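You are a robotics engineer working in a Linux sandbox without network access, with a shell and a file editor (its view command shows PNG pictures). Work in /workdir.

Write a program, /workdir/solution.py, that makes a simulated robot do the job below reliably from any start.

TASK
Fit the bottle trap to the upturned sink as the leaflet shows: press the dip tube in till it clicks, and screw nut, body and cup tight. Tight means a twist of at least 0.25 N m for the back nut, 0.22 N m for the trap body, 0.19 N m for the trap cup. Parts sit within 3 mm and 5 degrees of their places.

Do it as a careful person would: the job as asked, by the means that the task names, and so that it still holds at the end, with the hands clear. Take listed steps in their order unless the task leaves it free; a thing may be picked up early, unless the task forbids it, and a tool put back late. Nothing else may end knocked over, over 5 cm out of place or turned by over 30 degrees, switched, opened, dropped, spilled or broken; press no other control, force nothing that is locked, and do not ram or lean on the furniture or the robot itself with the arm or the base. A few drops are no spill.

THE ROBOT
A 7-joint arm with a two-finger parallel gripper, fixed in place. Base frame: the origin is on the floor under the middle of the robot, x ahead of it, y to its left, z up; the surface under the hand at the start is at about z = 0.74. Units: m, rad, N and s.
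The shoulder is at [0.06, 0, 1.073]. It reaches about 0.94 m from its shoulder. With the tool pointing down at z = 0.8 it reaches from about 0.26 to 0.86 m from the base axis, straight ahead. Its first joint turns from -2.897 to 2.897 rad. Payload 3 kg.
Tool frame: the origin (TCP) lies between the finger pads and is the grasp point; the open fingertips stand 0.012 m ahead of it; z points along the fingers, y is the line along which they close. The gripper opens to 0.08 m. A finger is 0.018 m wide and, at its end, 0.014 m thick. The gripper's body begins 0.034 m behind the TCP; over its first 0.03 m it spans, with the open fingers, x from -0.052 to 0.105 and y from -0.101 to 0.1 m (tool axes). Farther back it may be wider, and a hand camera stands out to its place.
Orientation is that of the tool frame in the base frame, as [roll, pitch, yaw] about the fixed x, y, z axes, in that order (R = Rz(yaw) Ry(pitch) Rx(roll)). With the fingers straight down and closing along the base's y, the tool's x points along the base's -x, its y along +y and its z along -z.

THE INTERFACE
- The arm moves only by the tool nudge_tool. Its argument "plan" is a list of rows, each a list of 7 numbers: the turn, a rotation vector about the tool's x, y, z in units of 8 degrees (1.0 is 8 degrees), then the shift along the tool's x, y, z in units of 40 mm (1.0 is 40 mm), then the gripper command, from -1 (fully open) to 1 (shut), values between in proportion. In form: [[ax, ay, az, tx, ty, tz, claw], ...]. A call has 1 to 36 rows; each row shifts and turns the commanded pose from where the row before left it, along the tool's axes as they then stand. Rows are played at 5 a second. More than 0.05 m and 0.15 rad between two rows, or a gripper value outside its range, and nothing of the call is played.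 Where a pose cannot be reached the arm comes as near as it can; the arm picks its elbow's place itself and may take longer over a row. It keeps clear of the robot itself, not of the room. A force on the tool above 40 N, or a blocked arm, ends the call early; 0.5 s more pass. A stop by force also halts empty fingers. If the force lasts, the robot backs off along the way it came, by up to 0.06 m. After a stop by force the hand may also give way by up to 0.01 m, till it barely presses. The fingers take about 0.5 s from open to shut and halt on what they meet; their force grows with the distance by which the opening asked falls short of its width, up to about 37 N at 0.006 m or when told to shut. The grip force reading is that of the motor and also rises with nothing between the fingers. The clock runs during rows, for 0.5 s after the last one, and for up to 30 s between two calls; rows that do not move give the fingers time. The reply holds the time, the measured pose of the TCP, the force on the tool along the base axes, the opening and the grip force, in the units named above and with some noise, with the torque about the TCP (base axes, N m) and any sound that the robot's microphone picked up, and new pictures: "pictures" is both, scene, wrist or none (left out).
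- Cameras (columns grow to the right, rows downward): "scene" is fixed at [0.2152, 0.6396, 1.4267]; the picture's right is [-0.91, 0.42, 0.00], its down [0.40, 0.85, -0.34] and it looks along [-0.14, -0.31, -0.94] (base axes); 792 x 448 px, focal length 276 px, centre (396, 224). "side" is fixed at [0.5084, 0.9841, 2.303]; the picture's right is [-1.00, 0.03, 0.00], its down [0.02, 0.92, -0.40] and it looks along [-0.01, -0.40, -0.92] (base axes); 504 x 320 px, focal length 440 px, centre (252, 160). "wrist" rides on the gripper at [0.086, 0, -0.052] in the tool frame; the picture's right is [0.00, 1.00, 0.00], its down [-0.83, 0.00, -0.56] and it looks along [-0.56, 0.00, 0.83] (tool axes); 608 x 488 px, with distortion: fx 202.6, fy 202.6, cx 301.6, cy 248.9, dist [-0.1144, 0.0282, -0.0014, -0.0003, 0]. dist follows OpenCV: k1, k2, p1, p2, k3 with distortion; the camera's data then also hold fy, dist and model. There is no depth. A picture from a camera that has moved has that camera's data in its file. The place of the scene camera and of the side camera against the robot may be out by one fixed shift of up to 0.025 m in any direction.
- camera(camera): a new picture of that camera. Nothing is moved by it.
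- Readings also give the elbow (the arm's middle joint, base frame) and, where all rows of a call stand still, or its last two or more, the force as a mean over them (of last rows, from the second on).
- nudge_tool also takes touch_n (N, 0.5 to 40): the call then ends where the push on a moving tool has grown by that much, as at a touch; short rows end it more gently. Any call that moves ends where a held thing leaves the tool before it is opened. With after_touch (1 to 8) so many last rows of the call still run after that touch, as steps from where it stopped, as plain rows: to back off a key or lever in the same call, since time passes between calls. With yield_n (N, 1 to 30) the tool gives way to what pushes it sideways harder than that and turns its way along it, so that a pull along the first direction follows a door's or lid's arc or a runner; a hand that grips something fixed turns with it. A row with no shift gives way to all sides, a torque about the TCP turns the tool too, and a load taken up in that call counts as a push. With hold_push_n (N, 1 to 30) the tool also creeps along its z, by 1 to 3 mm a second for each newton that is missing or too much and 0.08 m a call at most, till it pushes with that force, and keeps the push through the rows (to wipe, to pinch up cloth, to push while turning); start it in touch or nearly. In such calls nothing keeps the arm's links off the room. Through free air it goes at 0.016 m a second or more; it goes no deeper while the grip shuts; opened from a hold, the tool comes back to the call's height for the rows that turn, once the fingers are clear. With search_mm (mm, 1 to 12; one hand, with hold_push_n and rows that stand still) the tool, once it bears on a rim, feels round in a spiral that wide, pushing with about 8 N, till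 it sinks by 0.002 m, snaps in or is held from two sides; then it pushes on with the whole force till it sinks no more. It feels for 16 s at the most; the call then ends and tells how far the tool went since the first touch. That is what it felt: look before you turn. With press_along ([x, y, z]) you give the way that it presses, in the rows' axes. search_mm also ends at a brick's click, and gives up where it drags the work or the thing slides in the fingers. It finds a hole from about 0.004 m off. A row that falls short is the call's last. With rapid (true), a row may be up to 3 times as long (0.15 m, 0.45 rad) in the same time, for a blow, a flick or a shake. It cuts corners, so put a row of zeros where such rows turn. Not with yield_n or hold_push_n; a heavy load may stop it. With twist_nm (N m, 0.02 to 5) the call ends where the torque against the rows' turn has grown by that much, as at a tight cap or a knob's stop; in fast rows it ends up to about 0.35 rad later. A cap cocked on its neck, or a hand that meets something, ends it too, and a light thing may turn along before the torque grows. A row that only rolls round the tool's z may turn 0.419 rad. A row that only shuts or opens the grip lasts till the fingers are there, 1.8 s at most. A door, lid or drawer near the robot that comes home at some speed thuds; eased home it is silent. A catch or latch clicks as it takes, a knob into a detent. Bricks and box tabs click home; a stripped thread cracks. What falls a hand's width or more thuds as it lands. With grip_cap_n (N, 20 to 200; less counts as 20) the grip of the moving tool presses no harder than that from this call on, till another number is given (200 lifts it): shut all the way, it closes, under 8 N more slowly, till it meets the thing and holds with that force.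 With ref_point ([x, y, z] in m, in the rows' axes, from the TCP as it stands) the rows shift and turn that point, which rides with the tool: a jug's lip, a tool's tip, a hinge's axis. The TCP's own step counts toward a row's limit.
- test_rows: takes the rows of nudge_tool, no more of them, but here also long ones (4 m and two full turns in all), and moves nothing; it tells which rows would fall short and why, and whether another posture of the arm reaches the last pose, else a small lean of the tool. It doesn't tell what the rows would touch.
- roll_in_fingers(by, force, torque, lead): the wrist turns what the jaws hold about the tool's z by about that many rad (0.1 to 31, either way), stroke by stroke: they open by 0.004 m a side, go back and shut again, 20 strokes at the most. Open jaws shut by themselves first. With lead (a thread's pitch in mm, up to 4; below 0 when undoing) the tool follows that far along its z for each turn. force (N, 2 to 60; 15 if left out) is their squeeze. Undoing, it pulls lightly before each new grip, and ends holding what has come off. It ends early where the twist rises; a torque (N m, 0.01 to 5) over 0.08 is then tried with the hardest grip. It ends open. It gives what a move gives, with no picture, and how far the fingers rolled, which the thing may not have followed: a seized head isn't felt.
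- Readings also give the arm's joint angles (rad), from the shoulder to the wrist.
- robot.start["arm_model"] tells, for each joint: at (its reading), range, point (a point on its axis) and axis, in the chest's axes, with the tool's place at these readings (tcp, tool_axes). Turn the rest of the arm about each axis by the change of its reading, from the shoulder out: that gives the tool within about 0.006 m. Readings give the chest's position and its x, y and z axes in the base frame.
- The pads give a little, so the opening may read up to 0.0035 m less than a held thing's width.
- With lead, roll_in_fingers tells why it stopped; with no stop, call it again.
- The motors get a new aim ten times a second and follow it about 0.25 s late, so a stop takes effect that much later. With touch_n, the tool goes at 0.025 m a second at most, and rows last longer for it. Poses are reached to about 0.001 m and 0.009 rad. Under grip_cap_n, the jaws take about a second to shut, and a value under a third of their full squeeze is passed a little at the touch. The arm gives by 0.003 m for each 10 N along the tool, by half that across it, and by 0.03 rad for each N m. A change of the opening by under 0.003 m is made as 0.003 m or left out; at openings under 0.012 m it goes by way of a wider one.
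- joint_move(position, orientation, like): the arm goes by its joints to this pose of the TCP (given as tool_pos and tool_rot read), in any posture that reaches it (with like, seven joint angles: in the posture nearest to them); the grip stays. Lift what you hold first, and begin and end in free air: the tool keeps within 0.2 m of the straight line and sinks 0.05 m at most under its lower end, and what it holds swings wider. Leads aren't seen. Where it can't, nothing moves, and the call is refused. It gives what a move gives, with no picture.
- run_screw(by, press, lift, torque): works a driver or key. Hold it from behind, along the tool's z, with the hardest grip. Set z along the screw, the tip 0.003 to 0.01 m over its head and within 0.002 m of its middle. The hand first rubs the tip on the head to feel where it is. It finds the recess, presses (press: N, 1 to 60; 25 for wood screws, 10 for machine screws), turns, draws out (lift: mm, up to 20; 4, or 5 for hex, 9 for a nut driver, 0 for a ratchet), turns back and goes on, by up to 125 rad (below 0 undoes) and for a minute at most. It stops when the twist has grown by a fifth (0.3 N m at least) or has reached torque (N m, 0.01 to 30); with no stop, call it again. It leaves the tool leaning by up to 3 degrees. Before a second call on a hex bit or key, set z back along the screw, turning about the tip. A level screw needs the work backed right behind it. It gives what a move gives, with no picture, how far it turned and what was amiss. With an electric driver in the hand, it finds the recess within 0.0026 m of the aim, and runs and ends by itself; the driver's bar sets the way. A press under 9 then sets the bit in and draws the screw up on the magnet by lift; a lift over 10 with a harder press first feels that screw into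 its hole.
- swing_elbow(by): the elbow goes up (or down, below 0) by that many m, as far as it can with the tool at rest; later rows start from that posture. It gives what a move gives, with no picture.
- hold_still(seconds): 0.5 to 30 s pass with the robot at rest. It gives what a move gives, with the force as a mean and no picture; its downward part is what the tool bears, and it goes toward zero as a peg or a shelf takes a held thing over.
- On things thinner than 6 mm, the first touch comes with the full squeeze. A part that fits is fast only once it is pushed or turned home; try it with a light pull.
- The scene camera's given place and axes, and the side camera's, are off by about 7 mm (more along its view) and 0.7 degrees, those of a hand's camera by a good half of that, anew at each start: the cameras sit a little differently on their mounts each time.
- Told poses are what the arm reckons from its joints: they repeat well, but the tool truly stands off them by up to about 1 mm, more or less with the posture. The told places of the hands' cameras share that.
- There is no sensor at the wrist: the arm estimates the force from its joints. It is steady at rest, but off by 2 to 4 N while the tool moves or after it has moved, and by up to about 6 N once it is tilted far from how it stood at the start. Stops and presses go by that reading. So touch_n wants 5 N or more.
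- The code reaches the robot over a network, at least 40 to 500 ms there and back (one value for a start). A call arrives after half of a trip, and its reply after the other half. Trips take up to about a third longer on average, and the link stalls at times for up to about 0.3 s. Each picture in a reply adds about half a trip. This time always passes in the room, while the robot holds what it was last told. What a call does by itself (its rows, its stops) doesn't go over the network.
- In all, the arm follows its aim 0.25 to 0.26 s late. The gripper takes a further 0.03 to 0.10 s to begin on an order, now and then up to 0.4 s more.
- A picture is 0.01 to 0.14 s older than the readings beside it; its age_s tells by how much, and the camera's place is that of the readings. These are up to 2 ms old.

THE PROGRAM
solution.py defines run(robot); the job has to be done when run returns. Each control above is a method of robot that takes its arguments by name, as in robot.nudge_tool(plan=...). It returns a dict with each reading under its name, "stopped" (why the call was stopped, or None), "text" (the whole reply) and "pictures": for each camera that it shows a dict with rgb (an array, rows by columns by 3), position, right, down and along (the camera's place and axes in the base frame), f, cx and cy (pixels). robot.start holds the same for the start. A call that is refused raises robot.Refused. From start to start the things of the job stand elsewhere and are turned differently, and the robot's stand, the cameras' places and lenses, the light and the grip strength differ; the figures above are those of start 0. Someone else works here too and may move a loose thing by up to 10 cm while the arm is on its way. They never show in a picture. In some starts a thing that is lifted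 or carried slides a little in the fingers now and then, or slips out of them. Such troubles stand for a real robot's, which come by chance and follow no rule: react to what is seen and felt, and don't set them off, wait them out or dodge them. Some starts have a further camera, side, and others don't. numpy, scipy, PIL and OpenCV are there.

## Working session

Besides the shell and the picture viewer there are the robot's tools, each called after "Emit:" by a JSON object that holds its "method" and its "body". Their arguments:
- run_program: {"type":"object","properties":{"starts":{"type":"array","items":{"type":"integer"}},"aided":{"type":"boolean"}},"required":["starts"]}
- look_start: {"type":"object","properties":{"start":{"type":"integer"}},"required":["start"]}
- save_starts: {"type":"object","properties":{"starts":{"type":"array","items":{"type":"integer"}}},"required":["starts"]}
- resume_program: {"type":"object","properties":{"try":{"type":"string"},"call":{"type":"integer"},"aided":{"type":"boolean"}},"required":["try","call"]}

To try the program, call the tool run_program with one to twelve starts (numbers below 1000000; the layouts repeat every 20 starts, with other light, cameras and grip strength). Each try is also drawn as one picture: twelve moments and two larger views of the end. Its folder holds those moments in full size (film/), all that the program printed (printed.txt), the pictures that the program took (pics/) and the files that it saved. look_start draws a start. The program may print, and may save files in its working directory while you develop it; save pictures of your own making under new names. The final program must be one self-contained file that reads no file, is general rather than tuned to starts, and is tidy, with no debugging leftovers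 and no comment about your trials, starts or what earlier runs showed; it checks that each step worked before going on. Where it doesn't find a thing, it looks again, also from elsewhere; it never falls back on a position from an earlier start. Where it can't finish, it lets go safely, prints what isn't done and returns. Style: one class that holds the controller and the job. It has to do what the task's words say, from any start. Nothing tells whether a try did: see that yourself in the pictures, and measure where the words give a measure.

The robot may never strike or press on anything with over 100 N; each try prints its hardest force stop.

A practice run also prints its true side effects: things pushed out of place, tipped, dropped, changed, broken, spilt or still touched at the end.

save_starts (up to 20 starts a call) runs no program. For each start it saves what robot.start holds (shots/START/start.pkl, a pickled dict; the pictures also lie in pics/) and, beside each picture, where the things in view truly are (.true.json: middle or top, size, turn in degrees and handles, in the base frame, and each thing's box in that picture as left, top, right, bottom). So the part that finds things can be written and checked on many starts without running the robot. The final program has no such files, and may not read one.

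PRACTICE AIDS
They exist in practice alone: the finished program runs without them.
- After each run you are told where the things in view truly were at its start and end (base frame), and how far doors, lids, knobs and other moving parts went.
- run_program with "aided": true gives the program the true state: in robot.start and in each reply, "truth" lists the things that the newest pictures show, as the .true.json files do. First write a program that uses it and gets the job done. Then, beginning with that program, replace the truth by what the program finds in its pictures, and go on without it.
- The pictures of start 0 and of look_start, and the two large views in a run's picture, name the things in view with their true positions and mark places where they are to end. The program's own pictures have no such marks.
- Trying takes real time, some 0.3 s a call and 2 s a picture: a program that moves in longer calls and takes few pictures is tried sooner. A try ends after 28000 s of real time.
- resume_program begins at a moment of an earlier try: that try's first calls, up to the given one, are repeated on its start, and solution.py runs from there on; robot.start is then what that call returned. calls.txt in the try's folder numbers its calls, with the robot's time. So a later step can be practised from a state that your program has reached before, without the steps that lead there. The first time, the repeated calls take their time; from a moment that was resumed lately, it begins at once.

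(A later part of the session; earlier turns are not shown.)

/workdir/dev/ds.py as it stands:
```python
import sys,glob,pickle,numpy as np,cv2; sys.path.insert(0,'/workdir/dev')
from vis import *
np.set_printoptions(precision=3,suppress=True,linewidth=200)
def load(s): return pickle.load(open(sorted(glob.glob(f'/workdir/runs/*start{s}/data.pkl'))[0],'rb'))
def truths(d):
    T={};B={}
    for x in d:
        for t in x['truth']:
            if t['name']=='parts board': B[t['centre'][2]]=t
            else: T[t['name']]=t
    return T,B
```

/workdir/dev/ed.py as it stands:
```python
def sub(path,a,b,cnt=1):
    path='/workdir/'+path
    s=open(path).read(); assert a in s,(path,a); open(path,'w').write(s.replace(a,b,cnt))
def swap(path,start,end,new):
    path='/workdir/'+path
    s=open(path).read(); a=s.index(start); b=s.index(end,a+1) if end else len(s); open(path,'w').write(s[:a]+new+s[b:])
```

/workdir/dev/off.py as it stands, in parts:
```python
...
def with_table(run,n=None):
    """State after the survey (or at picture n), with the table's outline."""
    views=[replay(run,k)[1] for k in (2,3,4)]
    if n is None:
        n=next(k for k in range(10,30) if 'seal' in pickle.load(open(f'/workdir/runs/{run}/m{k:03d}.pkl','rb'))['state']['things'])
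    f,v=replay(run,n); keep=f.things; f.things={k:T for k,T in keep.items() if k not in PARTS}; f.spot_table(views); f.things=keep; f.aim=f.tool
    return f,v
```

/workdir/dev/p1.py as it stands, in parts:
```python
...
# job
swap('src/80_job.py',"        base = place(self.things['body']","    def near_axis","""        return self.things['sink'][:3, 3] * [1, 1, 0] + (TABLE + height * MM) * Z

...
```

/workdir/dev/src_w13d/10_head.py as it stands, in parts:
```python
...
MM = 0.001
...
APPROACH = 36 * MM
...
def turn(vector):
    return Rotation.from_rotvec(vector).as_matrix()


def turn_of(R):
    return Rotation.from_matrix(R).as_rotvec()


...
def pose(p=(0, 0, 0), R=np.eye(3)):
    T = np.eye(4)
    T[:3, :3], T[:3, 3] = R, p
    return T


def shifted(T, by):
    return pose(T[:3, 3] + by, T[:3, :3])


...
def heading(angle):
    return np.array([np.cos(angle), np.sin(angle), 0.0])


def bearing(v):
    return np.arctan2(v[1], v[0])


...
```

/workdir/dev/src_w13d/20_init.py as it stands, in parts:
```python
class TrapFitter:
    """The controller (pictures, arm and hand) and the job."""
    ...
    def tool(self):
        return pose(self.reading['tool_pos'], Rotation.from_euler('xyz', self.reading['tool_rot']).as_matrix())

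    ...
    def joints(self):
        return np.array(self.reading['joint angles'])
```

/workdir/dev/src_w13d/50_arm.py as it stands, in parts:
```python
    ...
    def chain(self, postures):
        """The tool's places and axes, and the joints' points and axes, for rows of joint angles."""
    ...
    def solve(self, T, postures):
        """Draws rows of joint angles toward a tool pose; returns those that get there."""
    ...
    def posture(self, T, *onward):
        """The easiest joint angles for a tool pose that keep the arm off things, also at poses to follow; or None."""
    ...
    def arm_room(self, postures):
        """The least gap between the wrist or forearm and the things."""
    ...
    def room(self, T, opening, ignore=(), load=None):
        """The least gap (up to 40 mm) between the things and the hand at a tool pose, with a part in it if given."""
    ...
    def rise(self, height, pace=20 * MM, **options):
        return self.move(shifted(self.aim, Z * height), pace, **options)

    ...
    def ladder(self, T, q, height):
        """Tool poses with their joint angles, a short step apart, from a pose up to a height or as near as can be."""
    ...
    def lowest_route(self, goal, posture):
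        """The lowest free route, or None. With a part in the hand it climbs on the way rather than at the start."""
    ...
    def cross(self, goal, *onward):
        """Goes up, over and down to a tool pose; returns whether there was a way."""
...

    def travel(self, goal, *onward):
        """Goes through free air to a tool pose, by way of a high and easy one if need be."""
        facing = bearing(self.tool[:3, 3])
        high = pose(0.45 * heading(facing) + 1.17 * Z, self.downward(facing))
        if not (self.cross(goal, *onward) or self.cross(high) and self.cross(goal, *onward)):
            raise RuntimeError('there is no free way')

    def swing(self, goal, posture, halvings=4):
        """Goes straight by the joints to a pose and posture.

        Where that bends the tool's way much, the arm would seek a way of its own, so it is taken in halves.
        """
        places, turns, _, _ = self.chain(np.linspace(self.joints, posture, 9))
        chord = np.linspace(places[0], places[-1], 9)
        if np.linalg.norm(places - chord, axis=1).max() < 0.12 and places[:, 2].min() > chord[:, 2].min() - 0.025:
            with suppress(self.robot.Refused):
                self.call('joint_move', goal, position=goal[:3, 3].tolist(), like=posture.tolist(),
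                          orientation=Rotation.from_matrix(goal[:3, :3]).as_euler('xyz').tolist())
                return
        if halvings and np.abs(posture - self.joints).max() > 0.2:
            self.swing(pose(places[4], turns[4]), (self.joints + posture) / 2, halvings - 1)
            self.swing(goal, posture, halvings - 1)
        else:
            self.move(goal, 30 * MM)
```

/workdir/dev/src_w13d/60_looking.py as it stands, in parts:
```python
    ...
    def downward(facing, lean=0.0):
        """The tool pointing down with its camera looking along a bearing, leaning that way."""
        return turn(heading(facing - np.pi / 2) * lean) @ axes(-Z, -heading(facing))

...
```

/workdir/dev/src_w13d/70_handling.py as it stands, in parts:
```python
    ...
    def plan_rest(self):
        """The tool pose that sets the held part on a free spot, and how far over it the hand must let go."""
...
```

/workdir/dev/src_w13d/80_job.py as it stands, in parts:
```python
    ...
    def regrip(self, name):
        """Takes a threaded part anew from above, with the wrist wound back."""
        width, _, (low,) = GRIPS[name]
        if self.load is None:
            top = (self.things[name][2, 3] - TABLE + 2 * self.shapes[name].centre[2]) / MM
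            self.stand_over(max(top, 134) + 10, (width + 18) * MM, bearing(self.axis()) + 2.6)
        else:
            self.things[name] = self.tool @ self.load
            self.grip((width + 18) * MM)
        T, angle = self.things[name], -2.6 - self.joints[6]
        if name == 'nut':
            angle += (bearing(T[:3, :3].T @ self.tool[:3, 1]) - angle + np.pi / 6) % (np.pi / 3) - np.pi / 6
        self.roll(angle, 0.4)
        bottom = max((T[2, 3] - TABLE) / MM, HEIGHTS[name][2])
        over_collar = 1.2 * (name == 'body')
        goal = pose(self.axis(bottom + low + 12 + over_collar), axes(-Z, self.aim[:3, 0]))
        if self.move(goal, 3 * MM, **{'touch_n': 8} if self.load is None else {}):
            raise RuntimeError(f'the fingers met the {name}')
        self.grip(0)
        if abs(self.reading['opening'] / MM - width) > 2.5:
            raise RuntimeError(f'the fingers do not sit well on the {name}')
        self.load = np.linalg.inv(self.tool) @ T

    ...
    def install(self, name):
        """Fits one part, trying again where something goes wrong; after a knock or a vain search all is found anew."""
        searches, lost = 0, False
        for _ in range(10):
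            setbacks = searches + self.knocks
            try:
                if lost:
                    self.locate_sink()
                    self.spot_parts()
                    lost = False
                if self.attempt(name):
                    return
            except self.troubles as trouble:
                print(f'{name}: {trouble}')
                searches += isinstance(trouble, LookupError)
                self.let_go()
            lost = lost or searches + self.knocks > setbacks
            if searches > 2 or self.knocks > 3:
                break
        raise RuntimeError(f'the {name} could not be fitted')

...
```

Emit:
{"method": "run_program", "body": {"starts": [93,94], "aided": false}}

```text
start 93: the program ran to its end; ended at 1063 s after 438 calls; force stops 0; side effects: none; picture: runs/059_start93/film.png
truly, at the start (base frame, m): upturned steel sink middle [0.441, 0.226, 0.807], turned -72.0 degrees; rubber seal middle [0.265, 0.466, 0.762], turned -38.0 degrees; plastic washer middle [0.179, 0.534, 0.762], turned -38.0 degrees; stepped gasket middle [0.155, 0.464, 0.757], turned 29.0 degrees; back nut middle [0.346, 0.503, 0.759], turned 29.0 degrees; trap body middle [0.7, 0.087, 0.777], turned -141.0 degrees; dip tube middle [0.61, 0.051, 0.765], turned -96.0 degrees; trap cup middle [0.855, 0.025, 0.778], turned -68.0 degrees; parts board middle [0.213, 0.488, 0.75], turned -38.0 degrees; leaflet middle [0.675, 0.516, 0.873], turned -40.0 degrees
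truly, at the end (base frame, m): upturned steel sink middle [0.441, 0.227, 0.807], turned -72.0 degrees; rubber seal middle [0.441, 0.227, 0.83], turned -158.0 degrees; back nut middle [0.441, 0.227, 0.844], turned -162.0 degrees; trap body middle [0.439, 0.213, 0.909], turned -100.0 degrees; trap cup middle [0.441, 0.227, 0.969], turned 132.0 degrees
seal: fitted
washer: fitted
nut: the held thing left the tool; the commanded pose is now the measured one
nut: fitted
gasket: the gasket is not where it was
gasket: fitted
body: fitted
tube: fitted
cup: fitted
calls 438 pics 89 clock 1062.4 real 1147

start 94: the program ran to its end; ended at 1152 s after 492 calls; force stops 0; side effects: none; picture: runs/059_start94/film.png
truly, at the start (base frame, m): upturned steel sink middle [0.46, -0.121, 0.807], turned -85.0 degrees; rubber seal middle [0.497, 0.153, 0.762], turned -88.0 degrees; plastic washer middle [0.493, 0.263, 0.762], turned -88.0 degrees; stepped gasket middle [0.416, 0.218, 0.757], turned -123.0 degrees; back nut middle [0.621, 0.18, 0.759], turned 76.0 degrees; trap body middle [0.504, -0.321, 0.774], turned -152.0 degrees; dip tube middle [0.63, -0.519, 0.752], turned 5.0 degrees; trap cup middle [0.571, -0.444, 0.778], turned 83.0 degrees; parts board middle [0.461, -0.458, 0.761], turned -89.0 degrees
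truly, at the end (base frame, m): upturned steel sink middle [0.461, -0.121, 0.807], turned -83.0 degrees; rubber seal middle [0.462, -0.121, 0.83], turned -179.0 degrees; plastic washer middle [0.461, -0.121, 0.835], turned -87.0 degrees; back nut middle [0.461, -0.121, 0.844], turned 133.0 degrees; trap body middle [0.448, -0.125, 0.909], turned -161.0 degrees; trap cup middle [0.461, -0.121, 0.969], turned -76.0 degrees
seal: fitted
washer: fitted
nut: stopped in row 4: the held thing left the tool; the commanded pose is now the measured one
nut: fitted
gasket: fitted
body: stopped in row 5: the held thing left the tool; the commanded pose is now the measured one
putting down: the body has left the hand
body: fitted
tube: fitted
cup: fitted
calls 492 pics 96 clock 1152.2 real 1201
```

```bash
cd /workdir && cat > solution.py <<'E'
import pickle
def run(robot):
    r = robot.start
    print(r['text'][:1200])
    pickle.dump({k: v for k, v in r.items() if k != 'pictures'}, open('start.pkl', 'wb'))
E
sed -n 150,215p runs/058_start93/calls.txt | awk '{printf "%s:%s:%s  ",$1,$2,substr($4,1,1)}'; echo; grep -n "regrip nut" -A6 runs/059_start94/log.txt | cut -c1-200 | tail -32; cat dev/off.py
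```

```text
150:367.3:j  151:368.4:n  152:374.5:j  153:375.6:n  154:379.3:j  155:380.4:n  156:384.9:n  157:388.3:j  158:389.4:n  159:392.8:n  160:394.6:n  161:397.3:n  162:398.9:n  163:400.8:n  164:401.9:n  165:405.3:j  166:406.8:n  167:408.9:n  168:411.1:j  169:412.2:n  170:416.0:j  171:417.1:n  172:419.1:j  173:420.2:n  174:424.1:j  175:425.2:n  176:427.4:j  177:428.5:n  178:432.1:j  179:433.2:n  180:435.8:j  181:436.9:n  182:440.3:j  183:441.4:n  184:461.5:j  185:462.6:n  186:466.2:j  187:467.3:n  188:472.2:n  189:479.4:j  190:480.5:n  191:483.8:n  192:485.5:n  193:488.5:n  194:489.6:n  195:491.7:n  196:492.8:n  197:498.9:n  198:501.0:n  199:506.0:j  200:507.1:n  201:510.7:j  202:511.8:n  203:517.5:n  204:520.5:j  205:521.5:n  206:524.9:n  207:526.7:n  208:529.4:n  209:530.5:n  210:532.1:n  211:533.7:n  212:535.8:n  213:538.0:j  214:539.1:n  215:542.7:j  
--
248:[130 298s]      > regrip nut
249-[131 299s]        . nudge 1  p [ 460.9 -121.9  859.1] e [ 0.3 -0.2 -0.1] F [ 1.2  2.4 -0.8] tz -0.20 op 69.3 q 0.10 0.06 -0.38 2.67 0.05 0.41 1.71   
250-[132 302s]        . nudge 11  p [ 460.8 -121.6  858.7] e [ 0.2  0.1 -0.5] F [ 1.3 -0.1 -1.7] tz -0.16 op 69.3 q -0.15 0.06 -0.14 2.67 0.02 0.41 -2.46   
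251-[133 303s]        . nudge 1  p [ 460.7 -121.7  859.7] e [ 0.1  0.  -0.4] F [ 0.9 -0.1 -1.3] tz -0.20 op 69.3 q -0.15 0.05 -0.14 2.67 0.02 0.42 -2.45   
252-[134 305s]        . nudge 1  p [ 460.8 -121.6  859.6] e [ 0.2  0.1 -0.5] F [ 1.   0.2 -1.1] tz -0.15 op 50.2 q -0.15 0.06 -0.14 2.67 0.02 0.42 -2.45   
253-[134 305s]      < regrip = None  (4s)
254-[135 316s]      . nudge 35 {'hold_push_n': 14, 'twist_nm': 0.38} p [ 460.8 -122.   858. ] e [ 0.2 -0.3  0. ] F [ 0.5 -0.8 11.9] tz -0.18 op 50.2 q 0.13 0.07 -0.41 2.67 0.06 0.41 1.70   
--
256:[136 318s]      > regrip nut
257-[137 319s]        . nudge 1  p [ 460.9 -122.   856.9] e [ 0.3 -0.3 -1.1] F [ 3.4 -0.1 -0.7] tz -0.21 op 69.3 q 0.13 0.07 -0.41 2.67 0.07 0.41 1.70   
258-[138 322s]        . nudge 11  p [ 460.6 -121.3  857.4] e [-0.   0.4 -0.6] F [ 2.5  0.7 -1.6] tz -0.21 op 69.3 q -0.15 0.06 -0.14 2.67 0.02 0.41 -2.46   
259-[139 323s]        . nudge 1  p [ 460.2 -121.7  857.4] e [-0.4  0.  -1.1] F [ 2.2  1.5 -0.9] tz -0.22 op 69.3 q -0.15 0.06 -0.14 2.67 0.02 0.41 -2.46   
260-[140 325s]        . nudge 1  p [ 460.4 -121.6  857.4] e [-0.2  0.1 -1.1] F [ 2.   1.3 -0.8] tz -0.24 op 50.2 q -0.15 0.06 -0.14 2.67 0.02 0.41 -2.46   
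261-[140 325s]      < regrip = None  (4s)
262-[141 337s]      . nudge 35 {'hold_push_n': 14, 'twist_nm': 0.38} p [ 460.9 -122.5  855.5] e [ 0.3 -0.8  0. ] F [-4.5 -1.4 15.9] tz 0.01 op 50.2 q 0.16 0.07 -0.44 2.67 0.08 0.41 1.68   
--
264:[142 339s]      > regrip nut
265-[143 341s]        . nudge 1  p [ 460.9 -122.4  855.5] e [ 0.3 -0.7  0. ] F [ 2.   1.3 -0.7] tz -0.03 op 69.3 q 0.16 0.07 -0.44 2.67 0.08 0.41 1.68   
266-[144 344s]        . nudge 11  p [ 460.3 -121.9  854.3] e [-0.3 -0.2 -1.2] F [ 2.2 -0.4 -0.3] tz -0.16 op 69.3 q -0.16 0.07 -0.13 2.67 0.03 0.41 -2.48   
267-[145 345s]        . nudge 1  p [ 460.2 -122.1  855.4] e [-0.4 -0.4 -1.2] F [ 2.  -0.2 -0.6] tz -0.24 op 69.3 q -0.16 0.07 -0.13 2.67 0.03 0.41 -2.47   
268-[146 347s]        . nudge 1  p [ 460.4 -122.1  855.4] e [-0.2 -0.4 -1.2] F [ 0.4 -0.2  1.6] tz -0.25 op 50.2 q -0.16 0.07 -0.13 2.67 0.03 0.41 -2.47   
269-[146 347s]      < regrip = None  (5s)
270-[147 356s]      . nudge 35 {'hold_push_n': 14, 'twist_nm': 0.38} p [ 460.7 -122.4  853.7] e [ 0.1 -0.7  0. ] F [-6.9  1.3 13.1] tz -0.08 op 50.2 q 0.18 0.08 -0.46 2.67 0.09 0.40 1.68   
--
272:[148 358s]      > regrip nut
273-[149 360s]        . nudge 1  p [ 460.7 -122.4  853.7] e [ 0.1 -0.7  0. ] F [-1.1  1.6 -1.1] tz -0.12 op 69.3 q 0.18 0.08 -0.46 2.67 0.08 0.40 1.68   
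274-[150 363s]        . nudge 11  p [ 460.8 -121.7  853.2] e [ 0.2  0.  -0.5] F [ 0.1  0.9 -2.5] tz -0.06 op 69.3 q -0.16 0.07 -0.13 2.67 0.02 0.40 -2.48   
275-[151 364s]        . nudge 1  p [ 460.7 -121.7  854.6] e [ 0.1  0.  -0.9] F [ 0.   0.2 -2.2] tz -0.09 op 69.3 q -0.16 0.07 -0.13 2.67 0.02 0.41 -2.47   
276-[152 365s]        . nudge 1  p [ 460.7 -121.8  854.7] e [ 0.1 -0.1 -0.8] F [-1.4  0.4  0.3] tz -0.11 op 50.2 q -0.16 0.07 -0.13 2.67 0.02 0.41 -2.47   
277-[152 365s]      < regrip = None  (5s)
278-[153 367s]      . nudge 35 {'hold_push_n': 14, 'twist_nm': 0.38} p [ 460.5 -122.1  854.4] e [0. 0. 0.] F [-0.5 -0.8  3. ] tz -0.34 op 50.2 q -0.14 0.07 -0.15 2.67 0.02 0.41 -2.12  stopped in row 7
import sys,glob,pickle,time; sys.path.insert(0,'/workdir/dev')
from ds import load,truths,grid
exec(''.join(open(f).read() for f in sorted(glob.glob('/workdir/src/[1-8]*.py'))))
np.set_printoptions(precision=2,suppress=True,linewidth=200)
NAMES={'sink':'upturned steel sink','seal':'rubber seal','washer':'plastic washer','nut':'back nut','gasket':'stepped gasket','body':'trap body','tube':'dip tube','cup':'trap cup','leaflet':'leaflet'}
_sh=build_shapes(); build_shapes=lambda:_sh
def camera_pose(p): return pose(p['position'],axes(p['along'],np.array(p['right'])))
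def setup(s):
    d=load(s); st=pickle.load(open(f'/workdir/shots/{s%20}/start.pkl','rb'))
    f=TrapFitter(SimpleNamespace(Refused=OSError,start=st))
    Ms=[np.linalg.inv(pose(x['p'],x['R']))@camera_pose(x['pic']) for x in d]
    f.told_mount=pose(np.median([m[:3,3] for m in Ms],0),turn(np.median([turn_of(m[:3,:3]) for m in Ms],0))); f.mount=f.told_mount.copy()
    V={}
    for x in d:
        v=f.develop(x['pic']); v.tool=pose(x['p'],x['R']); v.rgb=x['pic']['rgb']; v.truth={t['name']:t for t in x['truth']}; V.setdefault(x['tag'],[]).append(v)
    return f,V,d
def overlay(f,v,name,T,half=60,scale=3,hiders=(),gamma=0.75,draw=True):
    c=f.project(v,place(T,f.shapes[name].centre)); c=np.round(c)
    im=cv2.getRectSubPix(v.rgb[:,:,::-1].copy(),(2*half+1,2*half+1),(float(c[0]),float(c[1])))
    im=(255*(cv2.resize(im,None,fx=scale,fy=scale,interpolation=cv2.INTER_CUBIC)/255.)**gamma).astype('uint8')
    p,t,o,_=f.contour(v,name,T,hiders)
    for q,oo in zip((f.project(v,p)-c+half+0.5)*scale-0.5,o):
        if draw: cv2.circle(im,(int(q[0]*16),int(q[1]*16)),14,(0,255,0) if oo else (0,255,255),-1,cv2.LINE_AA,4)
    return im[::-1,::-1].copy()
def replay(run,n):
    """The controller's state and view at picture n of a run."""
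    d=glob.glob(f'/workdir/runs/{run:03d}_*')[0] if isinstance(run,int) else '/workdir/runs/'+run
    m=pickle.load(open(f'{d}/m{n:03d}.pkl','rb')); s=int(d.split('start')[-1])
    f=TrapFitter(SimpleNamespace(Refused=OSError,start=pickle.load(open(f'/workdir/shots/{s%20}/start.pkl','rb'))))
    vars(f).update(m['state']); f.reading=m['reading']; f.opening=0 if f.held else f.reading['opening']; f.span=GRIPS[f.held][0]*MM if f.held else None
    rgb=cv2.imread(f'{d}/v{n:03d}.jpg')[::-1,::-1,::-1].copy()
    ps=sorted(glob.glob(f'{d}/pics/*_wrist.png'),key=lambda p:int(p.split('/')[-1].split('_')[0])); first=int(sorted(glob.glob(f'{d}/m???.pkl'))[0][-7:-4])
    for p in ps[n-first:n-first+2]:
        exact=cv2.imread(p)[:,:,::-1].copy()
        if np.abs(exact.astype(int)-rgb).mean()<3.5: rgb=exact; break
    else: print('jpeg only',n)
    v=f.develop({**m['pic'],'rgb':rgb}); v.rgb=rgb; v.n=n; v.call=m['call']
    v.truth={t['name']:t for t in m['reading'].get('truth',[])}
    return f,v
def full(f,v,items,scale=2,gamma=0.75):
    im=(255*(cv2.resize(v.rgb[:,:,::-1].copy(),None,fx=scale,fy=scale,interpolation=cv2.INTER_CUBIC)/255.)**gamma).astype('uint8')
    for name,T,col in items:
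        p,t,o,_=f.contour(v,name,T,f.others(name,'leaflet',*BOARDS))
        for q in (f.project(v,p)+0.5)*scale-0.5: cv2.circle(im,(int(q[0]*16),int(q[1]*16)),14,col,-1,cv2.LINE_AA,4)
    return im[::-1,::-1].copy()
def crop(f,v,point,items,half=70,scale=5,gamma=0.75):
    c=np.round(f.project(v,point))
    im=cv2.getRectSubPix(v.rgb[:,:,::-1].copy(),(2*half+1,2*half+1),(float(c[0]),float(c[1])))
    im=(255*(cv2.resize(im,None,fx=scale,fy=scale,interpolation=cv2.INTER_CUBIC)/255.)**gamma).astype('uint8')
    for name,T,col in items:
        p,t,o,_=f.contour(v,name,T,f.others(name,'leaflet',*BOARDS))
        for q in (f.project(v,p)-c+half+0.5)*scale-0.5: cv2.circle(im,(int(q[0]*16),int(q[1]*16)),20,col,-1,cv2.LINE_AA,4)
    return im[::-1,::-1].copy()
def with_table(run,n=None):
    """State after the survey (or at picture n), with the table's outline."""
    views=[replay(run,k)[1] for k in (2,3,4)]
    if n is None:
        n=next(k for k in range(10,30) if 'seal' in pickle.load(open(f'/workdir/runs/{run}/m{k:03d}.pkl','rb'))['state']['things'])
    f,v=replay(run,n); keep=f.things; f.things={k:T for k,T in keep.items() if k not in PARTS}; f.spot_table(views); f.things=keep; f.aim=f.tool
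    return f,v
```

Emit:
{"method": "resume_program", "body": {"try": "058_start94", "call": 133}}

```text
start 94: the program ran to its end; ended at 310 s after 0 calls; force stops 1, the hardest at 47 N; side effects: tr nut is still touched; picture: runs/060_start94/film.png
truly, at the start (base frame, m): upturned steel sink middle [0.46, -0.121, 0.807], turned -85.0 degrees; rubber seal middle [0.497, 0.153, 0.762], turned -88.0 degrees; plastic washer middle [0.493, 0.263, 0.762], turned -88.0 degrees; stepped gasket middle [0.416, 0.218, 0.757], turned -123.0 degrees; back nut middle [0.621, 0.18, 0.759], turned 76.0 degrees; trap body middle [0.504, -0.321, 0.774], turned -152.0 degrees; dip tube middle [0.63, -0.519, 0.752], turned 5.0 degrees; trap cup middle [0.571, -0.444, 0.778], turned 83.0 degrees; parts board middle [0.461, -0.458, 0.761], turned -89.0 degrees
truly, at the end (base frame, m): upturned steel sink middle [0.46, -0.121, 0.807], turned -85.0 degrees; rubber seal middle [0.46, -0.122, 0.83], turned 176.0 degrees; plastic washer middle [0.46, -0.122, 0.835], turned -88.0 degrees; stepped gasket middle [0.416, 0.218, 0.757], turned -123.0 degrees; back nut middle [0.46, -0.121, 0.846], turned 94.0 degrees; trap body middle [0.504, -0.321, 0.774], turned -152.0 degrees; dip tube middle [0.63, -0.519, 0.752], turned 5.0 degrees; trap cup middle [0.571, -0.444, 0.778], turned 83.0 degrees; leaflet middle [0.775, -0.251, 0.873], turned -92.0 degrees; parts board middle [0.48, 0.207, 0.75], turned -88.0 degrees; parts board middle [0.461, -0.458, 0.761], turned -89.0 degrees
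clock: 309.9
tool_pos: [0.4603, -0.1214, 0.8543]
tool_rot: [3.14, 0.002, -0.979]
wrist_force: [-2.8, 0.9, 0.0]
mean force: [1.29, -0.06, 0.24]
ft_torque: [0.11, -0.29, -0.1]
opening: 0.0502
grip_force: 36.2
joint angles: [-0.199, 0.07, -0.093, 2.669, 0.016, 0.407, -2.47]
elbow: [0.1608, -0.028, 1.3819]
joints allow a turn about the tool's z of: [4.538, -1.222]
chest position: [-0.0002, 0.0001, 1.073]
chest axes: [[1.0, 0.0, 0.0001], [0.0, 1.0, 0.0], [-0.0001, 0.0, 1.0]]
stops so far: 1, the hardest at 47 N
stopped in row 1: the force on the tool passed its limit at 47 N (the readings are from after the stop); the commanded pose is now the measured one
```

Emit:
{"method": "resume_program", "body": {"try": "058_start93", "call": 164}}

```text
start 93: the program ran to its end; ended at 402 s after 0 calls; force stops 0; side effects: tr gasket is still touched; picture: runs/061_start93/film.png
truly, at the start (base frame, m): upturned steel sink middle [0.441, 0.226, 0.807], turned -72.0 degrees; rubber seal middle [0.265, 0.466, 0.762], turned -38.0 degrees; plastic washer middle [0.179, 0.534, 0.762], turned -38.0 degrees; stepped gasket middle [0.155, 0.464, 0.757], turned 29.0 degrees; back nut middle [0.346, 0.503, 0.759], turned 29.0 degrees; trap body middle [0.7, 0.087, 0.777], turned -141.0 degrees; dip tube middle [0.61, 0.051, 0.765], turned -96.0 degrees; trap cup middle [0.855, 0.025, 0.778], turned -68.0 degrees; parts board middle [0.213, 0.488, 0.75], turned -38.0 degrees; leaflet middle [0.675, 0.516, 0.873], turned -40.0 degrees
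truly, at the end (base frame, m): upturned steel sink middle [0.44, 0.226, 0.807], turned -71.0 degrees; rubber seal middle [0.441, 0.226, 0.83], turned -158.0 degrees; stepped gasket middle [0.155, 0.464, 0.797], turned 36.0 degrees; back nut middle [0.44, 0.226, 0.844], turned -166.0 degrees; trap body middle [0.7, 0.087, 0.777], turned -141.0 degrees; dip tube middle [0.61, 0.051, 0.765], turned -96.0 degrees; trap cup middle [0.855, 0.025, 0.778], turned -68.0 degrees; parts board middle [0.213, 0.488, 0.75], turned -38.0 degrees
clock: 401.9
tool_pos: [0.1549, 0.4636, 0.8076]
tool_rot: [3.14, 0.003, -2.768]
wrist_force: [-0.9, 2.2, -0.4]
mean force: [-0.88, 2.17, -0.32]
ft_torque: [-0.34, -0.04, -0.12]
opening: 0.0179
grip_force: 39.3
joint angles: [1.395, 0.316, -0.023, 2.478, 0.016, 0.344, 0.986]
elbow: [0.0931, 0.174, 1.3481]
joints allow a turn about the tool's z of: [1.571, -5.411]
chest position: [0.0, -0.0, 1.0731]
chest axes: [[1.0, 0.0, 0.0], [0.0, 1.0, 0.0], [0.0, 0.0, 1.0]]
```

Emit:
{"method": "resume_program", "body": {"try": "058_start93", "call": 196}}

```text
start 93: the program ran to its end; ended at 494 s after 0 calls; force stops 0; side effects: none; picture: runs/062_start93/film.png
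truly, at the start (base frame, m): upturned steel sink middle [0.441, 0.226, 0.807], turned -72.0 degrees; rubber seal middle [0.265, 0.466, 0.762], turned -38.0 degrees; plastic washer middle [0.179, 0.534, 0.762], turned -38.0 degrees; stepped gasket middle [0.155, 0.464, 0.757], turned 29.0 degrees; back nut middle [0.346, 0.503, 0.759], turned 29.0 degrees; trap body middle [0.7, 0.087, 0.777], turned -141.0 degrees; dip tube middle [0.61, 0.051, 0.765], turned -96.0 degrees; trap cup middle [0.855, 0.025, 0.778], turned -68.0 degrees; parts board middle [0.213, 0.488, 0.75], turned -38.0 degrees; leaflet middle [0.675, 0.516, 0.873], turned -40.0 degrees
truly, at the end (base frame, m): upturned steel sink middle [0.44, 0.226, 0.807], turned -71.0 degrees; rubber seal middle [0.441, 0.226, 0.83], turned -158.0 degrees; plastic washer middle [0.439, 0.227, 0.835], turned -37.0 degrees; stepped gasket middle [0.441, 0.227, 0.872], turned 54.0 degrees; back nut middle [0.44, 0.226, 0.844], turned -166.0 degrees; trap body middle [0.7, 0.087, 0.777], turned -141.0 degrees; dip tube middle [0.61, 0.051, 0.765], turned -96.0 degrees; trap cup middle [0.855, 0.025, 0.778], turned -68.0 degrees; parts board middle [0.213, 0.488, 0.75], turned -38.0 degrees; leaflet middle [0.675, 0.516, 0.873], turned -40.0 degrees; parts board middle [0.704, 0.039, 0.761], turned -45.0 degrees
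clock: 493.2
tool_pos: [0.4279, 0.2814, 0.8772]
tool_rot: [3.14, 0.873, 1.637]
wrist_force: [-2.5, -0.8, 0.1]
mean force: [-2.51, -0.77, 0.12]
ft_torque: [-0.11, -0.12, -0.22]
opening: 0.0
grip_force: 0.1
joint angles: [0.752, 0.429, 0.129, 2.061, -0.611, 1.419, -3.55]
elbow: [0.2031, 0.148, 1.3261]
joints allow a turn about the tool's z of: [6.283, -0.175]
chest position: [0.0, -0.0, 1.0731]
chest axes: [[1.0, 0.0, 0.0], [0.0, 1.0, 0.0], [0.0, 0.0, 1.0]]
```

```bash
cd /workdir && cat > dev/t_noway.py <<'E'
exec(open('/workdir/dev/off.py').read())
run='059_start93'
n=next(k for k in range(10,90) if 'nut' in pickle.load(open(f'/workdir/runs/{run}/m{k:03d}.pkl','rb'))['state']['done'])
f,v=with_table(run,n)
f.reading=pickle.load(open('/workdir/runs/062_start93/start.pkl','rb')); f.reading['opening']=0.016
f.aim=f.tool; f.opening=0; f.span=0.04; f.held='gasket'
T=pose(f.tool[:3,3]+[0,0,0.0055],turn(X*np.pi)); f.things['gasket']=T; f.load=np.linalg.inv(f.tool)@T
print('limits',f.joint_low,f.joint_high)
print('room',f.room(f.tool,0,load=f.load)*1000,'arm',f.arm_room(f.joints[None])*1000)
for h in np.arange(0.89,1.25,0.03):
    r=f.ladder(f.tool,f.joints,h); print(round(h,2),len(r),r[-1][0][:3,3],r[-1][1],'room %.0f'%(f.room(r[-1][0],0,load=f.load)*1000))
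for d in range(0,100,8): print(d, '%.1f'%(f.room(shifted(f.tool,Z*d*MM),0,load=f.load)*1000), '%.1f'%(f.room(shifted(f.tool,Z*d*MM),0)*1000),end=' | ')
goal,drop=f.plan_rest(); print('\nrest',goal[:3,3],drop)
g=shifted(goal,0.03*Z); q=f.posture(g,goal,goal@pose(-APPROACH*Z)); print(q); st=f.lowest_route(g,q); print(st and [s[0][:3,3] for s in st])
facing=bearing(f.tool[:3,3]); high=pose(0.45*heading(facing)+1.17*Z,f.downward(facing)); st=f.lowest_route(high,f.posture(high)); print(st and [s[0][:3,3] for s in st])
E
python dev/t_noway.py
```

```text
limits [-2.86 -1.73 -2.86  0.1  -2.86 -0.58 -3.65] [2.86 1.73 2.86 3.04 2.86 3.12 2.08]
room 15.508062419270825 arm 19.61687917694735
0.89 1 [0.43 0.28 0.88] [ 0.75  0.43  0.13  2.06 -0.61  1.42 -3.55] room 16
0.92 1 [0.43 0.28 0.88] [ 0.75  0.43  0.13  2.06 -0.61  1.42 -3.55] room 16
0.95 1 [0.43 0.28 0.88] [ 0.75  0.43  0.13  2.06 -0.61  1.42 -3.55] room 16
0.98 1 [0.43 0.28 0.88] [ 0.75  0.43  0.13  2.06 -0.61  1.42 -3.55] room 16
1.01 1 [0.43 0.28 0.88] [ 0.75  0.43  0.13  2.06 -0.61  1.42 -3.55] room 16
1.04 1 [0.43 0.28 0.88] [ 0.75  0.43  0.13  2.06 -0.61  1.42 -3.55] room 16
1.07 1 [0.43 0.28 0.88] [ 0.75  0.43  0.13  2.06 -0.61  1.42 -3.55] room 16
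1.1 1 [0.43 0.28 0.88] [ 0.75  0.43  0.13  2.06 -0.61  1.42 -3.55] room 16
1.13 1 [0.43 0.28 0.88] [ 0.75  0.43  0.13  2.06 -0.61  1.42 -3.55] room 16
1.16 1 [0.43 0.28 0.88] [ 0.75  0.43  0.13  2.06 -0.61  1.42 -3.55] room 16
1.19 1 [0.43 0.28 0.88] [ 0.75  0.43  0.13  2.06 -0.61  1.42 -3.55] room 16
1.22 1 [0.43 0.28 0.88] [ 0.75  0.43  0.13  2.06 -0.61  1.42 -3.55] room 16
0 15.5 19.8 | 8 17.7 22.4 | 16 19.0 22.4 | 24 21.7 25.0 | 32 27.8 27.8 | 40 32.0 32.0 | 48 36.6 36.6 | 56 40.0 40.0 | 64 40.0 40.0 | 72 40.0 40.0 | 80 40.0 40.0 | 88 40.0 40.0 | 96 40.0 40.0 | 
rest [0.32 0.5  0.77] 0
[0.84 0.75 0.07 1.73 0.63 1.29 0.56]
None
None
```

```bash
cd /workdir && cat > dev/t_solve.py <<'E'
exec(open('/workdir/dev/off.py').read())
old_solve=TrapFitter.solve
def new_solve(self, T, postures):
    low, high = np.maximum(self.joint_low + 0.1, [-9, -9, -9, 0.62, -9, -9, -9]), self.joint_high - 0.1
    wanted = postures
    for count in range(44):
        p, R, points, ways = self.chain(postures)
        error = np.hstack([T[:3, 3] - p, 0.3 * turn_of(T[:3, :3] @ R.transpose(0, 2, 1))])
        if np.abs(error).max() < 1e-4:
            break
        J = np.concatenate([np.cross(ways, p[:, None] - points), 0.3 * ways], 2)
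        if count > 30:
            J *= (wanted == postures)[..., None]
        relax = postures * [0, 0, -0.3, 0, -0.1, 0, 0] * (count < 14)
        rest = error - (relax[:, None] @ J)[:, 0]
        step = relax + (J @ np.linalg.solve(J.transpose(0, 2, 1) @ J + 4e-4 * np.eye(6), rest[..., None]))[..., 0]
        wanted = postures + step / np.maximum(np.abs(step).max(1, keepdims=True) / 0.4, 1)
        postures = np.clip(wanted, low, high)
    return postures[np.linalg.norm(error, axis=1) < 0.5 * MM]
if len(sys.argv)<2:
    TrapFitter.solve=new_solve
    exec(open('/workdir/dev/t_noway.py').read().split('\n',1)[1])
E
python dev/t_solve.py; grep -l "no free way" runs/05[2-7]*/printed.txt; grep -c "no free way" runs/05[2-7]*/log.txt | grep -v ":0"
```

```text
limits [-2.86 -1.73 -2.86  0.1  -2.86 -0.58 -3.65] [2.86 1.73 2.86 3.04 2.86 3.12 2.08]
room 15.508062419270825 arm 19.61687917694735
0.89 2 [0.43 0.28 0.89] [ 0.69  0.41  0.19  2.06 -0.62  1.45 -3.55] room 19
0.92 2 [0.43 0.28 0.92] [ 0.53  0.37  0.37  2.06 -0.65  1.53 -3.55] room 33
0.95 2 [0.43 0.28 0.95] [ 0.35  0.34  0.57  2.04 -0.68  1.61 -3.55] room 40
0.98 3 [0.43 0.28 0.98] [ 0.16  0.34  0.79  2.02 -0.7   1.69 -3.55] room 40
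1.01 3 [0.43 0.28 1.01] [-0.02  0.35  1.    1.99 -0.73  1.78 -3.55] room 40
1.04 3 [0.43 0.28 1.04] [-0.16  0.38  1.18  1.96 -0.76  1.87 -3.55] room 40
1.07 3 [0.43 0.28 1.07] [-0.26  0.42  1.32  1.92 -0.79  1.96 -3.55] room 40
1.1 4 [0.43 0.28 1.1 ] [-0.32  0.46  1.43  1.87 -0.82  2.05 -3.55] room 40
1.13 4 [0.43 0.28 1.13] [-0.35  0.51  1.52  1.81 -0.85  2.15 -3.55] room 40
1.16 4 [0.43 0.28 1.16] [-0.36  0.57  1.59  1.75 -0.88  2.25 -3.55] room 40
1.19 5 [0.43 0.28 1.19] [-0.34  0.62  1.65  1.68 -0.93  2.36 -3.55] room 40
1.22 5 [0.43 0.28 1.22] [-0.3   0.68  1.7   1.59 -0.99  2.47 -3.55] room 40
0 15.5 19.8 | 8 17.7 22.4 | 16 19.0 22.4 | 24 21.7 25.0 | 32 27.8 27.8 | 40 32.0 32.0 | 48 36.6 36.6 | 56 40.0 40.0 | 64 40.0 40.0 | 72 40.0 40.0 | 80 40.0 40.0 | 88 40.0 40.0 | 96 40.0 40.0 | 
rest [0.32 0.5  0.77] 0
[0.84 0.75 0.07 1.73 0.63 1.29 0.56]
[array([0.43, 0.28, 0.92]), array([0.32, 0.5 , 0.92]), array([0.32, 0.5 , 0.86]), array([0.32, 0.5 , 0.8 ])]
[array([0.43, 0.28, 0.91]), array([0.38, 0.25, 1.17])]
runs/052_start41/printed.txt
runs/054_start56/printed.txt
runs/052_start41/log.txt:3
runs/054_start56/log.txt:3
```

```bash
cd /workdir && grep -n "no free way" -B9 -A7 runs/054_start56/log.txt | cut -c1-230 | head -50
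```

```text
543-[309 570s]        . nudge 1  p [284.5 532.6 877.5] e [-1.2  0.6  0.6] F [ 1.3  1.  -3. ] tz -0.01 op 45.2 q 2.33 0.93 -1.04 1.95 -0.12 0.95 1.98   
544-[310 572s]        . nudge 7 {'touch_n': 7} p [285.6 532.8 857.1] e [-0.1  0.8  0.1] F [ 1.   1.5 -4. ] tz 0.09 op 45.2 q 2.33 1.01 -1.04 1.94 -0.04 0.92 1.95   
545-[311 574s]        . nudge 10 {'touch_n': 6} p [285.3 533.4 852.7] e [-0.4  1.3  0. ] F [ 0.8  1.6 -3. ] tz 0.13 op 45.2 q 2.33 1.02 -1.03 1.93 -0.04 0.92 1.95  stopped in row 9: the force on the tool changed by as much as was 
546-[312 575s]        . nudge 1  p [285.4 533.2 853.5] e [-0.3  1.1 -0.2] F [ 0.8  1.6 -4.1] tz 0.09 op 45.2 q 2.33 1.01 -1.03 1.93 -0.04 0.92 1.95   
547-[313 576s]        . nudge 1  p [285.4 533.2 853.5] e [-0.3  1.1 -0.2] F [ 0.8  1.7 -3.3] tz 0.08 op 56.2 q 2.33 1.01 -1.03 1.93 -0.04 0.92 1.95   
548-[314 578s]        . nudge 5  p [260.2 546.2 875.7] e [-0.2  0.6  0.3] F [ 0.3  0.6 -3.5] tz 0.21 op 56.2 q 2.30 0.90 -0.97 1.90 -0.17 1.01 2.04   
549-[314 578s]      < put_down = None  (46s)
550-[314 578s]      > locate body
551-[314 578s]        > look_closely body [291.8 545.6 801.7]
552:[314 578s]        < look_closely = RAISED RuntimeError('there is no free way')  (2s)
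553:[314 578s]      < locate = RAISED RuntimeError('there is no free way') body at [291.8 545.6 801.7] tilt 0.4 (2s)
554:[314 578s]    < fetch = RAISED RuntimeError('there is no free way')  (115s)
555-[314 578s]    > let_go
556-[315 581s]      . nudge 1  p [260.3 546.2 875.4] e [-0.1  0.6 -0. ] F [ 0.3  0.8 -3.5] tz 0.21 op 70.3 q 2.30 0.90 -0.97 1.90 -0.17 1.01 2.04   
557-[316 583s]      . nudge 6  p [260.3 546.3 915.7] e [-0.1  0.7  0.3] F [ 0.6  1.5 -4.7] tz -0.01 op 70.3 q 2.29 0.78 -0.96 1.90 -0.29 1.07 2.07   
558-[316 583s]    < let_go = None  (2s)
559-[316 583s]    > fetch body
560-[316 583s]      > locate body
561-[316 583s]        > look_closely body [291.8 545.6 801.7]
```

```bash
cd /workdir && python - <<'E'
import cv2,json,numpy as np
ims=[]
for n,(cx,cy) in zip((246,261,272,280,282,285,300,317),((305,290),(305,290),(270,345),(243,208),(230,230),(305,270),(305,275),(305,275))):
    im=cv2.imread(f'runs/058_start93/pics/{n}_wrist.png')
    h=70 if n not in (280,282) else 45
    c=cv2.resize(im[cy-h:cy+h,cx-h:cx+h],(400,400),interpolation=cv2.INTER_CUBIC)
    c=(255*(c/255.)**0.7).astype('uint8')[::-1,::-1].copy()
    j=json.load(open(f'runs/058_start93/pics/{n}_wrist.json')); print(n,j['position'],j['along'],j['right'])
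    cv2.putText(c,str(n),(3,16),0,0.55,(0,255,255),2); ims.append(c)
cv2.imwrite('dev/m93b.png',np.vstack([np.hstack(ims[:4]),np.hstack(ims[4:])]))
E
sed -n 196,275p runs/058_start93/calls.txt | awk '{printf "%s:%s:%s  ",$1,$2,substr($4,1,1)}'; cat dev/ed.py
```

```text
246 [0.4258, 0.2945, 0.96] [0.0402, -0.2696, -0.9622] [-0.9911, -0.1327, -0.0042]
261 [0.4214, 0.2928, 0.9607] [0.1262, -0.2417, -0.9621] [-0.8862, -0.4635, 0.0002]
272 [0.3695, 0.4957, 0.8123] [-0.8054, -0.4321, -0.4058] [0.4724, -0.8814, 0.0008]
280 [0.2853, 0.3384, 0.9501] [-0.0972, 0.6345, -0.7668] [-0.989, -0.1481, 0.0029]
282 [0.1704, 0.4119, 0.9499] [0.6088, 0.2029, -0.767] [-0.3161, 0.9487, 0.0002]
285 [0.3478, 0.392, 0.8687] [-0.3041, 0.3384, -0.8904] [-0.7041, -0.7094, -0.0292]
300 [0.3634, 0.4117, 0.8698] [-0.3786, 0.2147, -0.9003] [-0.4205, -0.9065, -0.0393]
317 [0.2119, 0.4839, 0.8447] [0.6356, -0.2382, -0.7344] [0.3942, 0.918, 0.0435]
196:492.8:n  197:498.9:n  198:501.0:n  199:506.0:j  200:507.1:n  201:510.7:j  202:511.8:n  203:517.5:n  204:520.5:j  205:521.5:n  206:524.9:n  207:526.7:n  208:529.4:n  209:530.5:n  210:532.1:n  211:533.7:n  212:535.8:n  213:538.0:j  214:539.1:n  215:542.7:j  216:543.8:n  217:550.0:n  218:553.1:j  219:554.3:n  220:557.6:n  221:559.6:n  222:561.7:n  223:563.3:n  224:565.4:n  225:566.6:n  226:568.6:n  227:573.0:j  228:574.2:j  229:575.5:j  230:576.6:n  231:578.2:n  232:580.6:n  233:581.7:n  234:583.0:n  235:584.9:n  236:588.8:j  237:590.0:n  238:593.6:j  239:594.7:n  240:597.8:n  241:601.5:j  242:602.6:n  243:606.0:n  244:607.9:n  245:609.6:n  246:611.2:n  247:612.7:n  248:614.0:n  249:616.1:n  250:617.8:j  251:619.0:n  252:622.6:j  253:623.8:n  254:627.8:n  255:631.8:j  256:633.0:n  257:636.4:n  258:638.2:n  259:640.3:n  260:641.4:n  261:642.9:n  262:644.4:n  263:646.0:j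  264:647.5:n  265:649.6:n  266:651.5:j  267:652.7:n  268:656.4:j  269:657.5:n  270:662.1:n  271:664.0:j  272:665.1:n  273:668.5:n  274:670.4:n  275:673.1:n  def sub(path,a,b,cnt=1):
    path='/workdir/'+path
    s=open(path).read(); assert a in s,(path,a); open(path,'w').write(s.replace(a,b,cnt))
def swap(path,start,end,new):
    path='/workdir/'+path
    s=open(path).read(); a=s.index(start); b=s.index(end,a+1) if end else len(s); open(path,'w').write(s[:a]+new+s[b:])
```

View /workdir/dev/m93b.png

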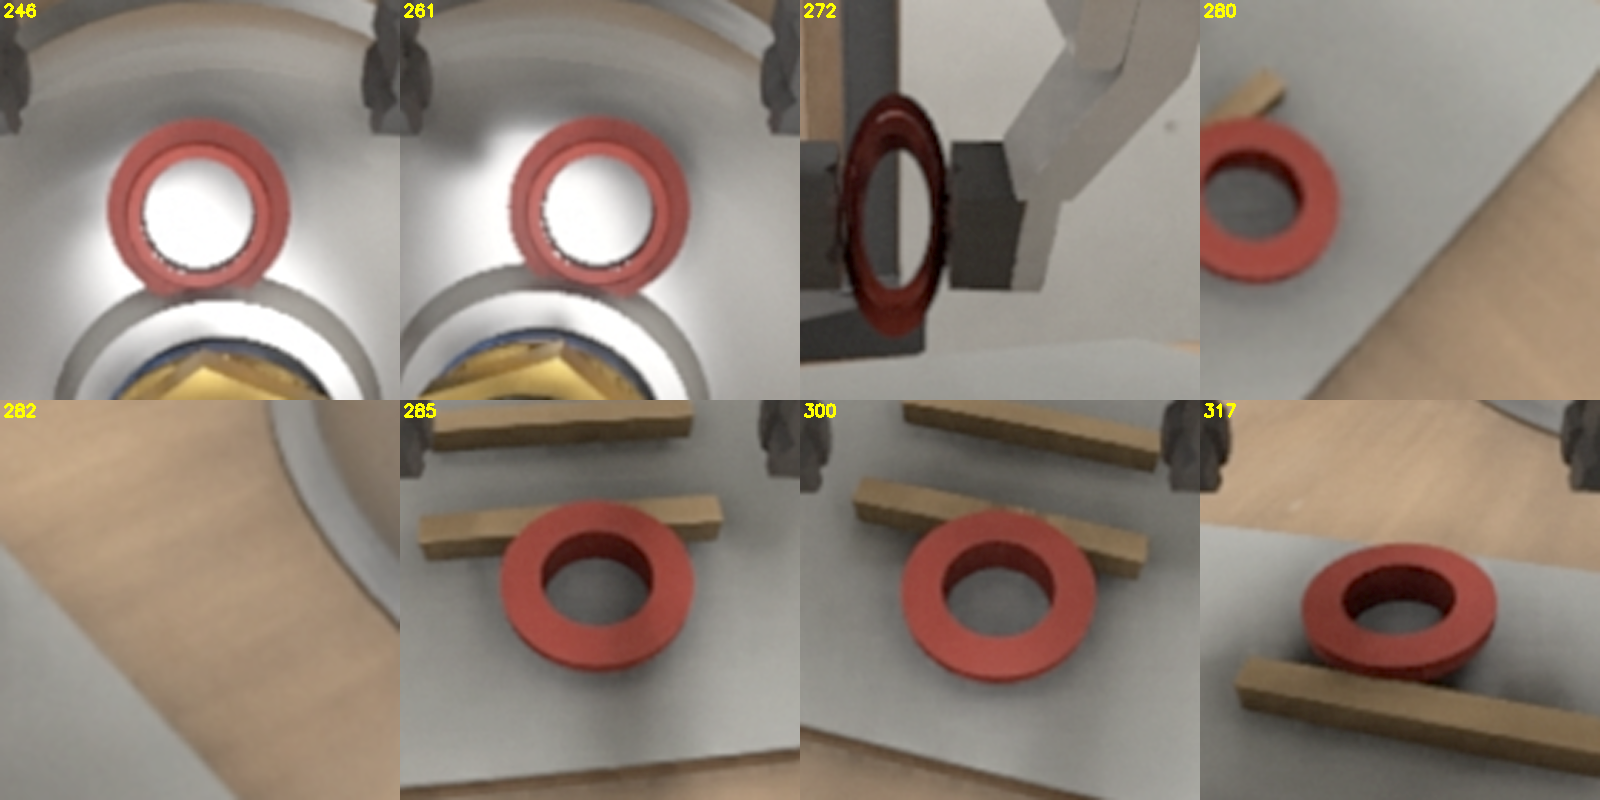

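```bash
cd /workdir && python - <<'E'
import sys; sys.path.insert(0,'dev')
from ed import *
swap('src/50_arm.py','    def travel(self','    def swing(self','''    def travel(self, goal, *onward):
        """Goes through free air to a tool pose; if need be by a high and easy one, or by first lifting clear."""
        facing = bearing(self.tool[:3, 3])
        high = pose(0.45 * heading(facing) + 1.17 * Z, self.downward(facing))
        for _ in range(3):
            if self.cross(goal, *onward) or self.cross(high) and self.cross(goal, *onward):
                return
            here, *above = (self.room(shifted(self.aim, lift * Z), self.opening, load=self.load)
                            for lift in (0, 0.02, 0.04))
            if min(above) <= here:
                break
            self.rise(0.04, 8 * MM)
        raise RuntimeError('there is no free way')

''')
sub('src/80_job.py',"over_collar = 1.2 * (name == 'body')","over_collar = 1.2 * (name != 'cup')")
sub('src/80_job.py',"        for _ in range(10):\n            setbacks","        for _ in range(14):\n            setbacks")
E
diff -r src dev/src_w13d; awk 'length>120' src/*.py; cat > dev/t_noway2.py <<'E'
exec(open('/workdir/dev/t_noway.py').read().split("print('limits'")[0])
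log=[]
def fake_rise(h,*a,**k):
    T=shifted(f.aim,Z*h); log.append(('rise',h)); f.aim=T
    f.reading=dict(f.reading,tool_pos=T[:3,3].tolist(),**{'joint angles':[0.53,0.37,0.37,2.06,-0.65,1.53,-3.55]})
f.rise=fake_rise; f.swing=lambda T,q:log.append(('swing',T[:3,3].round(2))); f.move=lambda T,*a:log.append(('move',T[:3,3].round(2)))
goal,drop=f.plan_rest(); f.travel(shifted(goal,0.03*Z),goal); print(log)
E
python dev/t_noway2.py; sh dev/mk.sh
```

```text
diff -r src/50_arm.py dev/src_w13d/50_arm.py
209c209
<         """Goes through free air to a tool pose; if need be by a high and easy one, or by first lifting clear."""
---
>         """Goes through free air to a tool pose, by way of a high and easy one if need be."""
212,220c212,213
<         for _ in range(3):
<             if self.cross(goal, *onward) or self.cross(high) and self.cross(goal, *onward):
<                 return
<             here, *above = (self.room(shifted(self.aim, lift * Z), self.opening, load=self.load)
<                             for lift in (0, 0.02, 0.04))
<             if min(above) <= here:
<                 break
<             self.rise(0.04, 8 * MM)
<         raise RuntimeError('there is no free way')
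---
>         if not (self.cross(goal, *onward) or self.cross(high) and self.cross(goal, *onward)):
>             raise RuntimeError('there is no free way')
diff -r src/80_job.py dev/src_w13d/80_job.py
225c225
<         over_collar = 1.2 * (name != 'cup')
---
>         over_collar = 1.2 * (name == 'body')
293c293
<         for _ in range(14):
---
>         for _ in range(10):
[('rise', 0.04), ('swing', array([0.32, 0.5 , 0.8 ]))]
```

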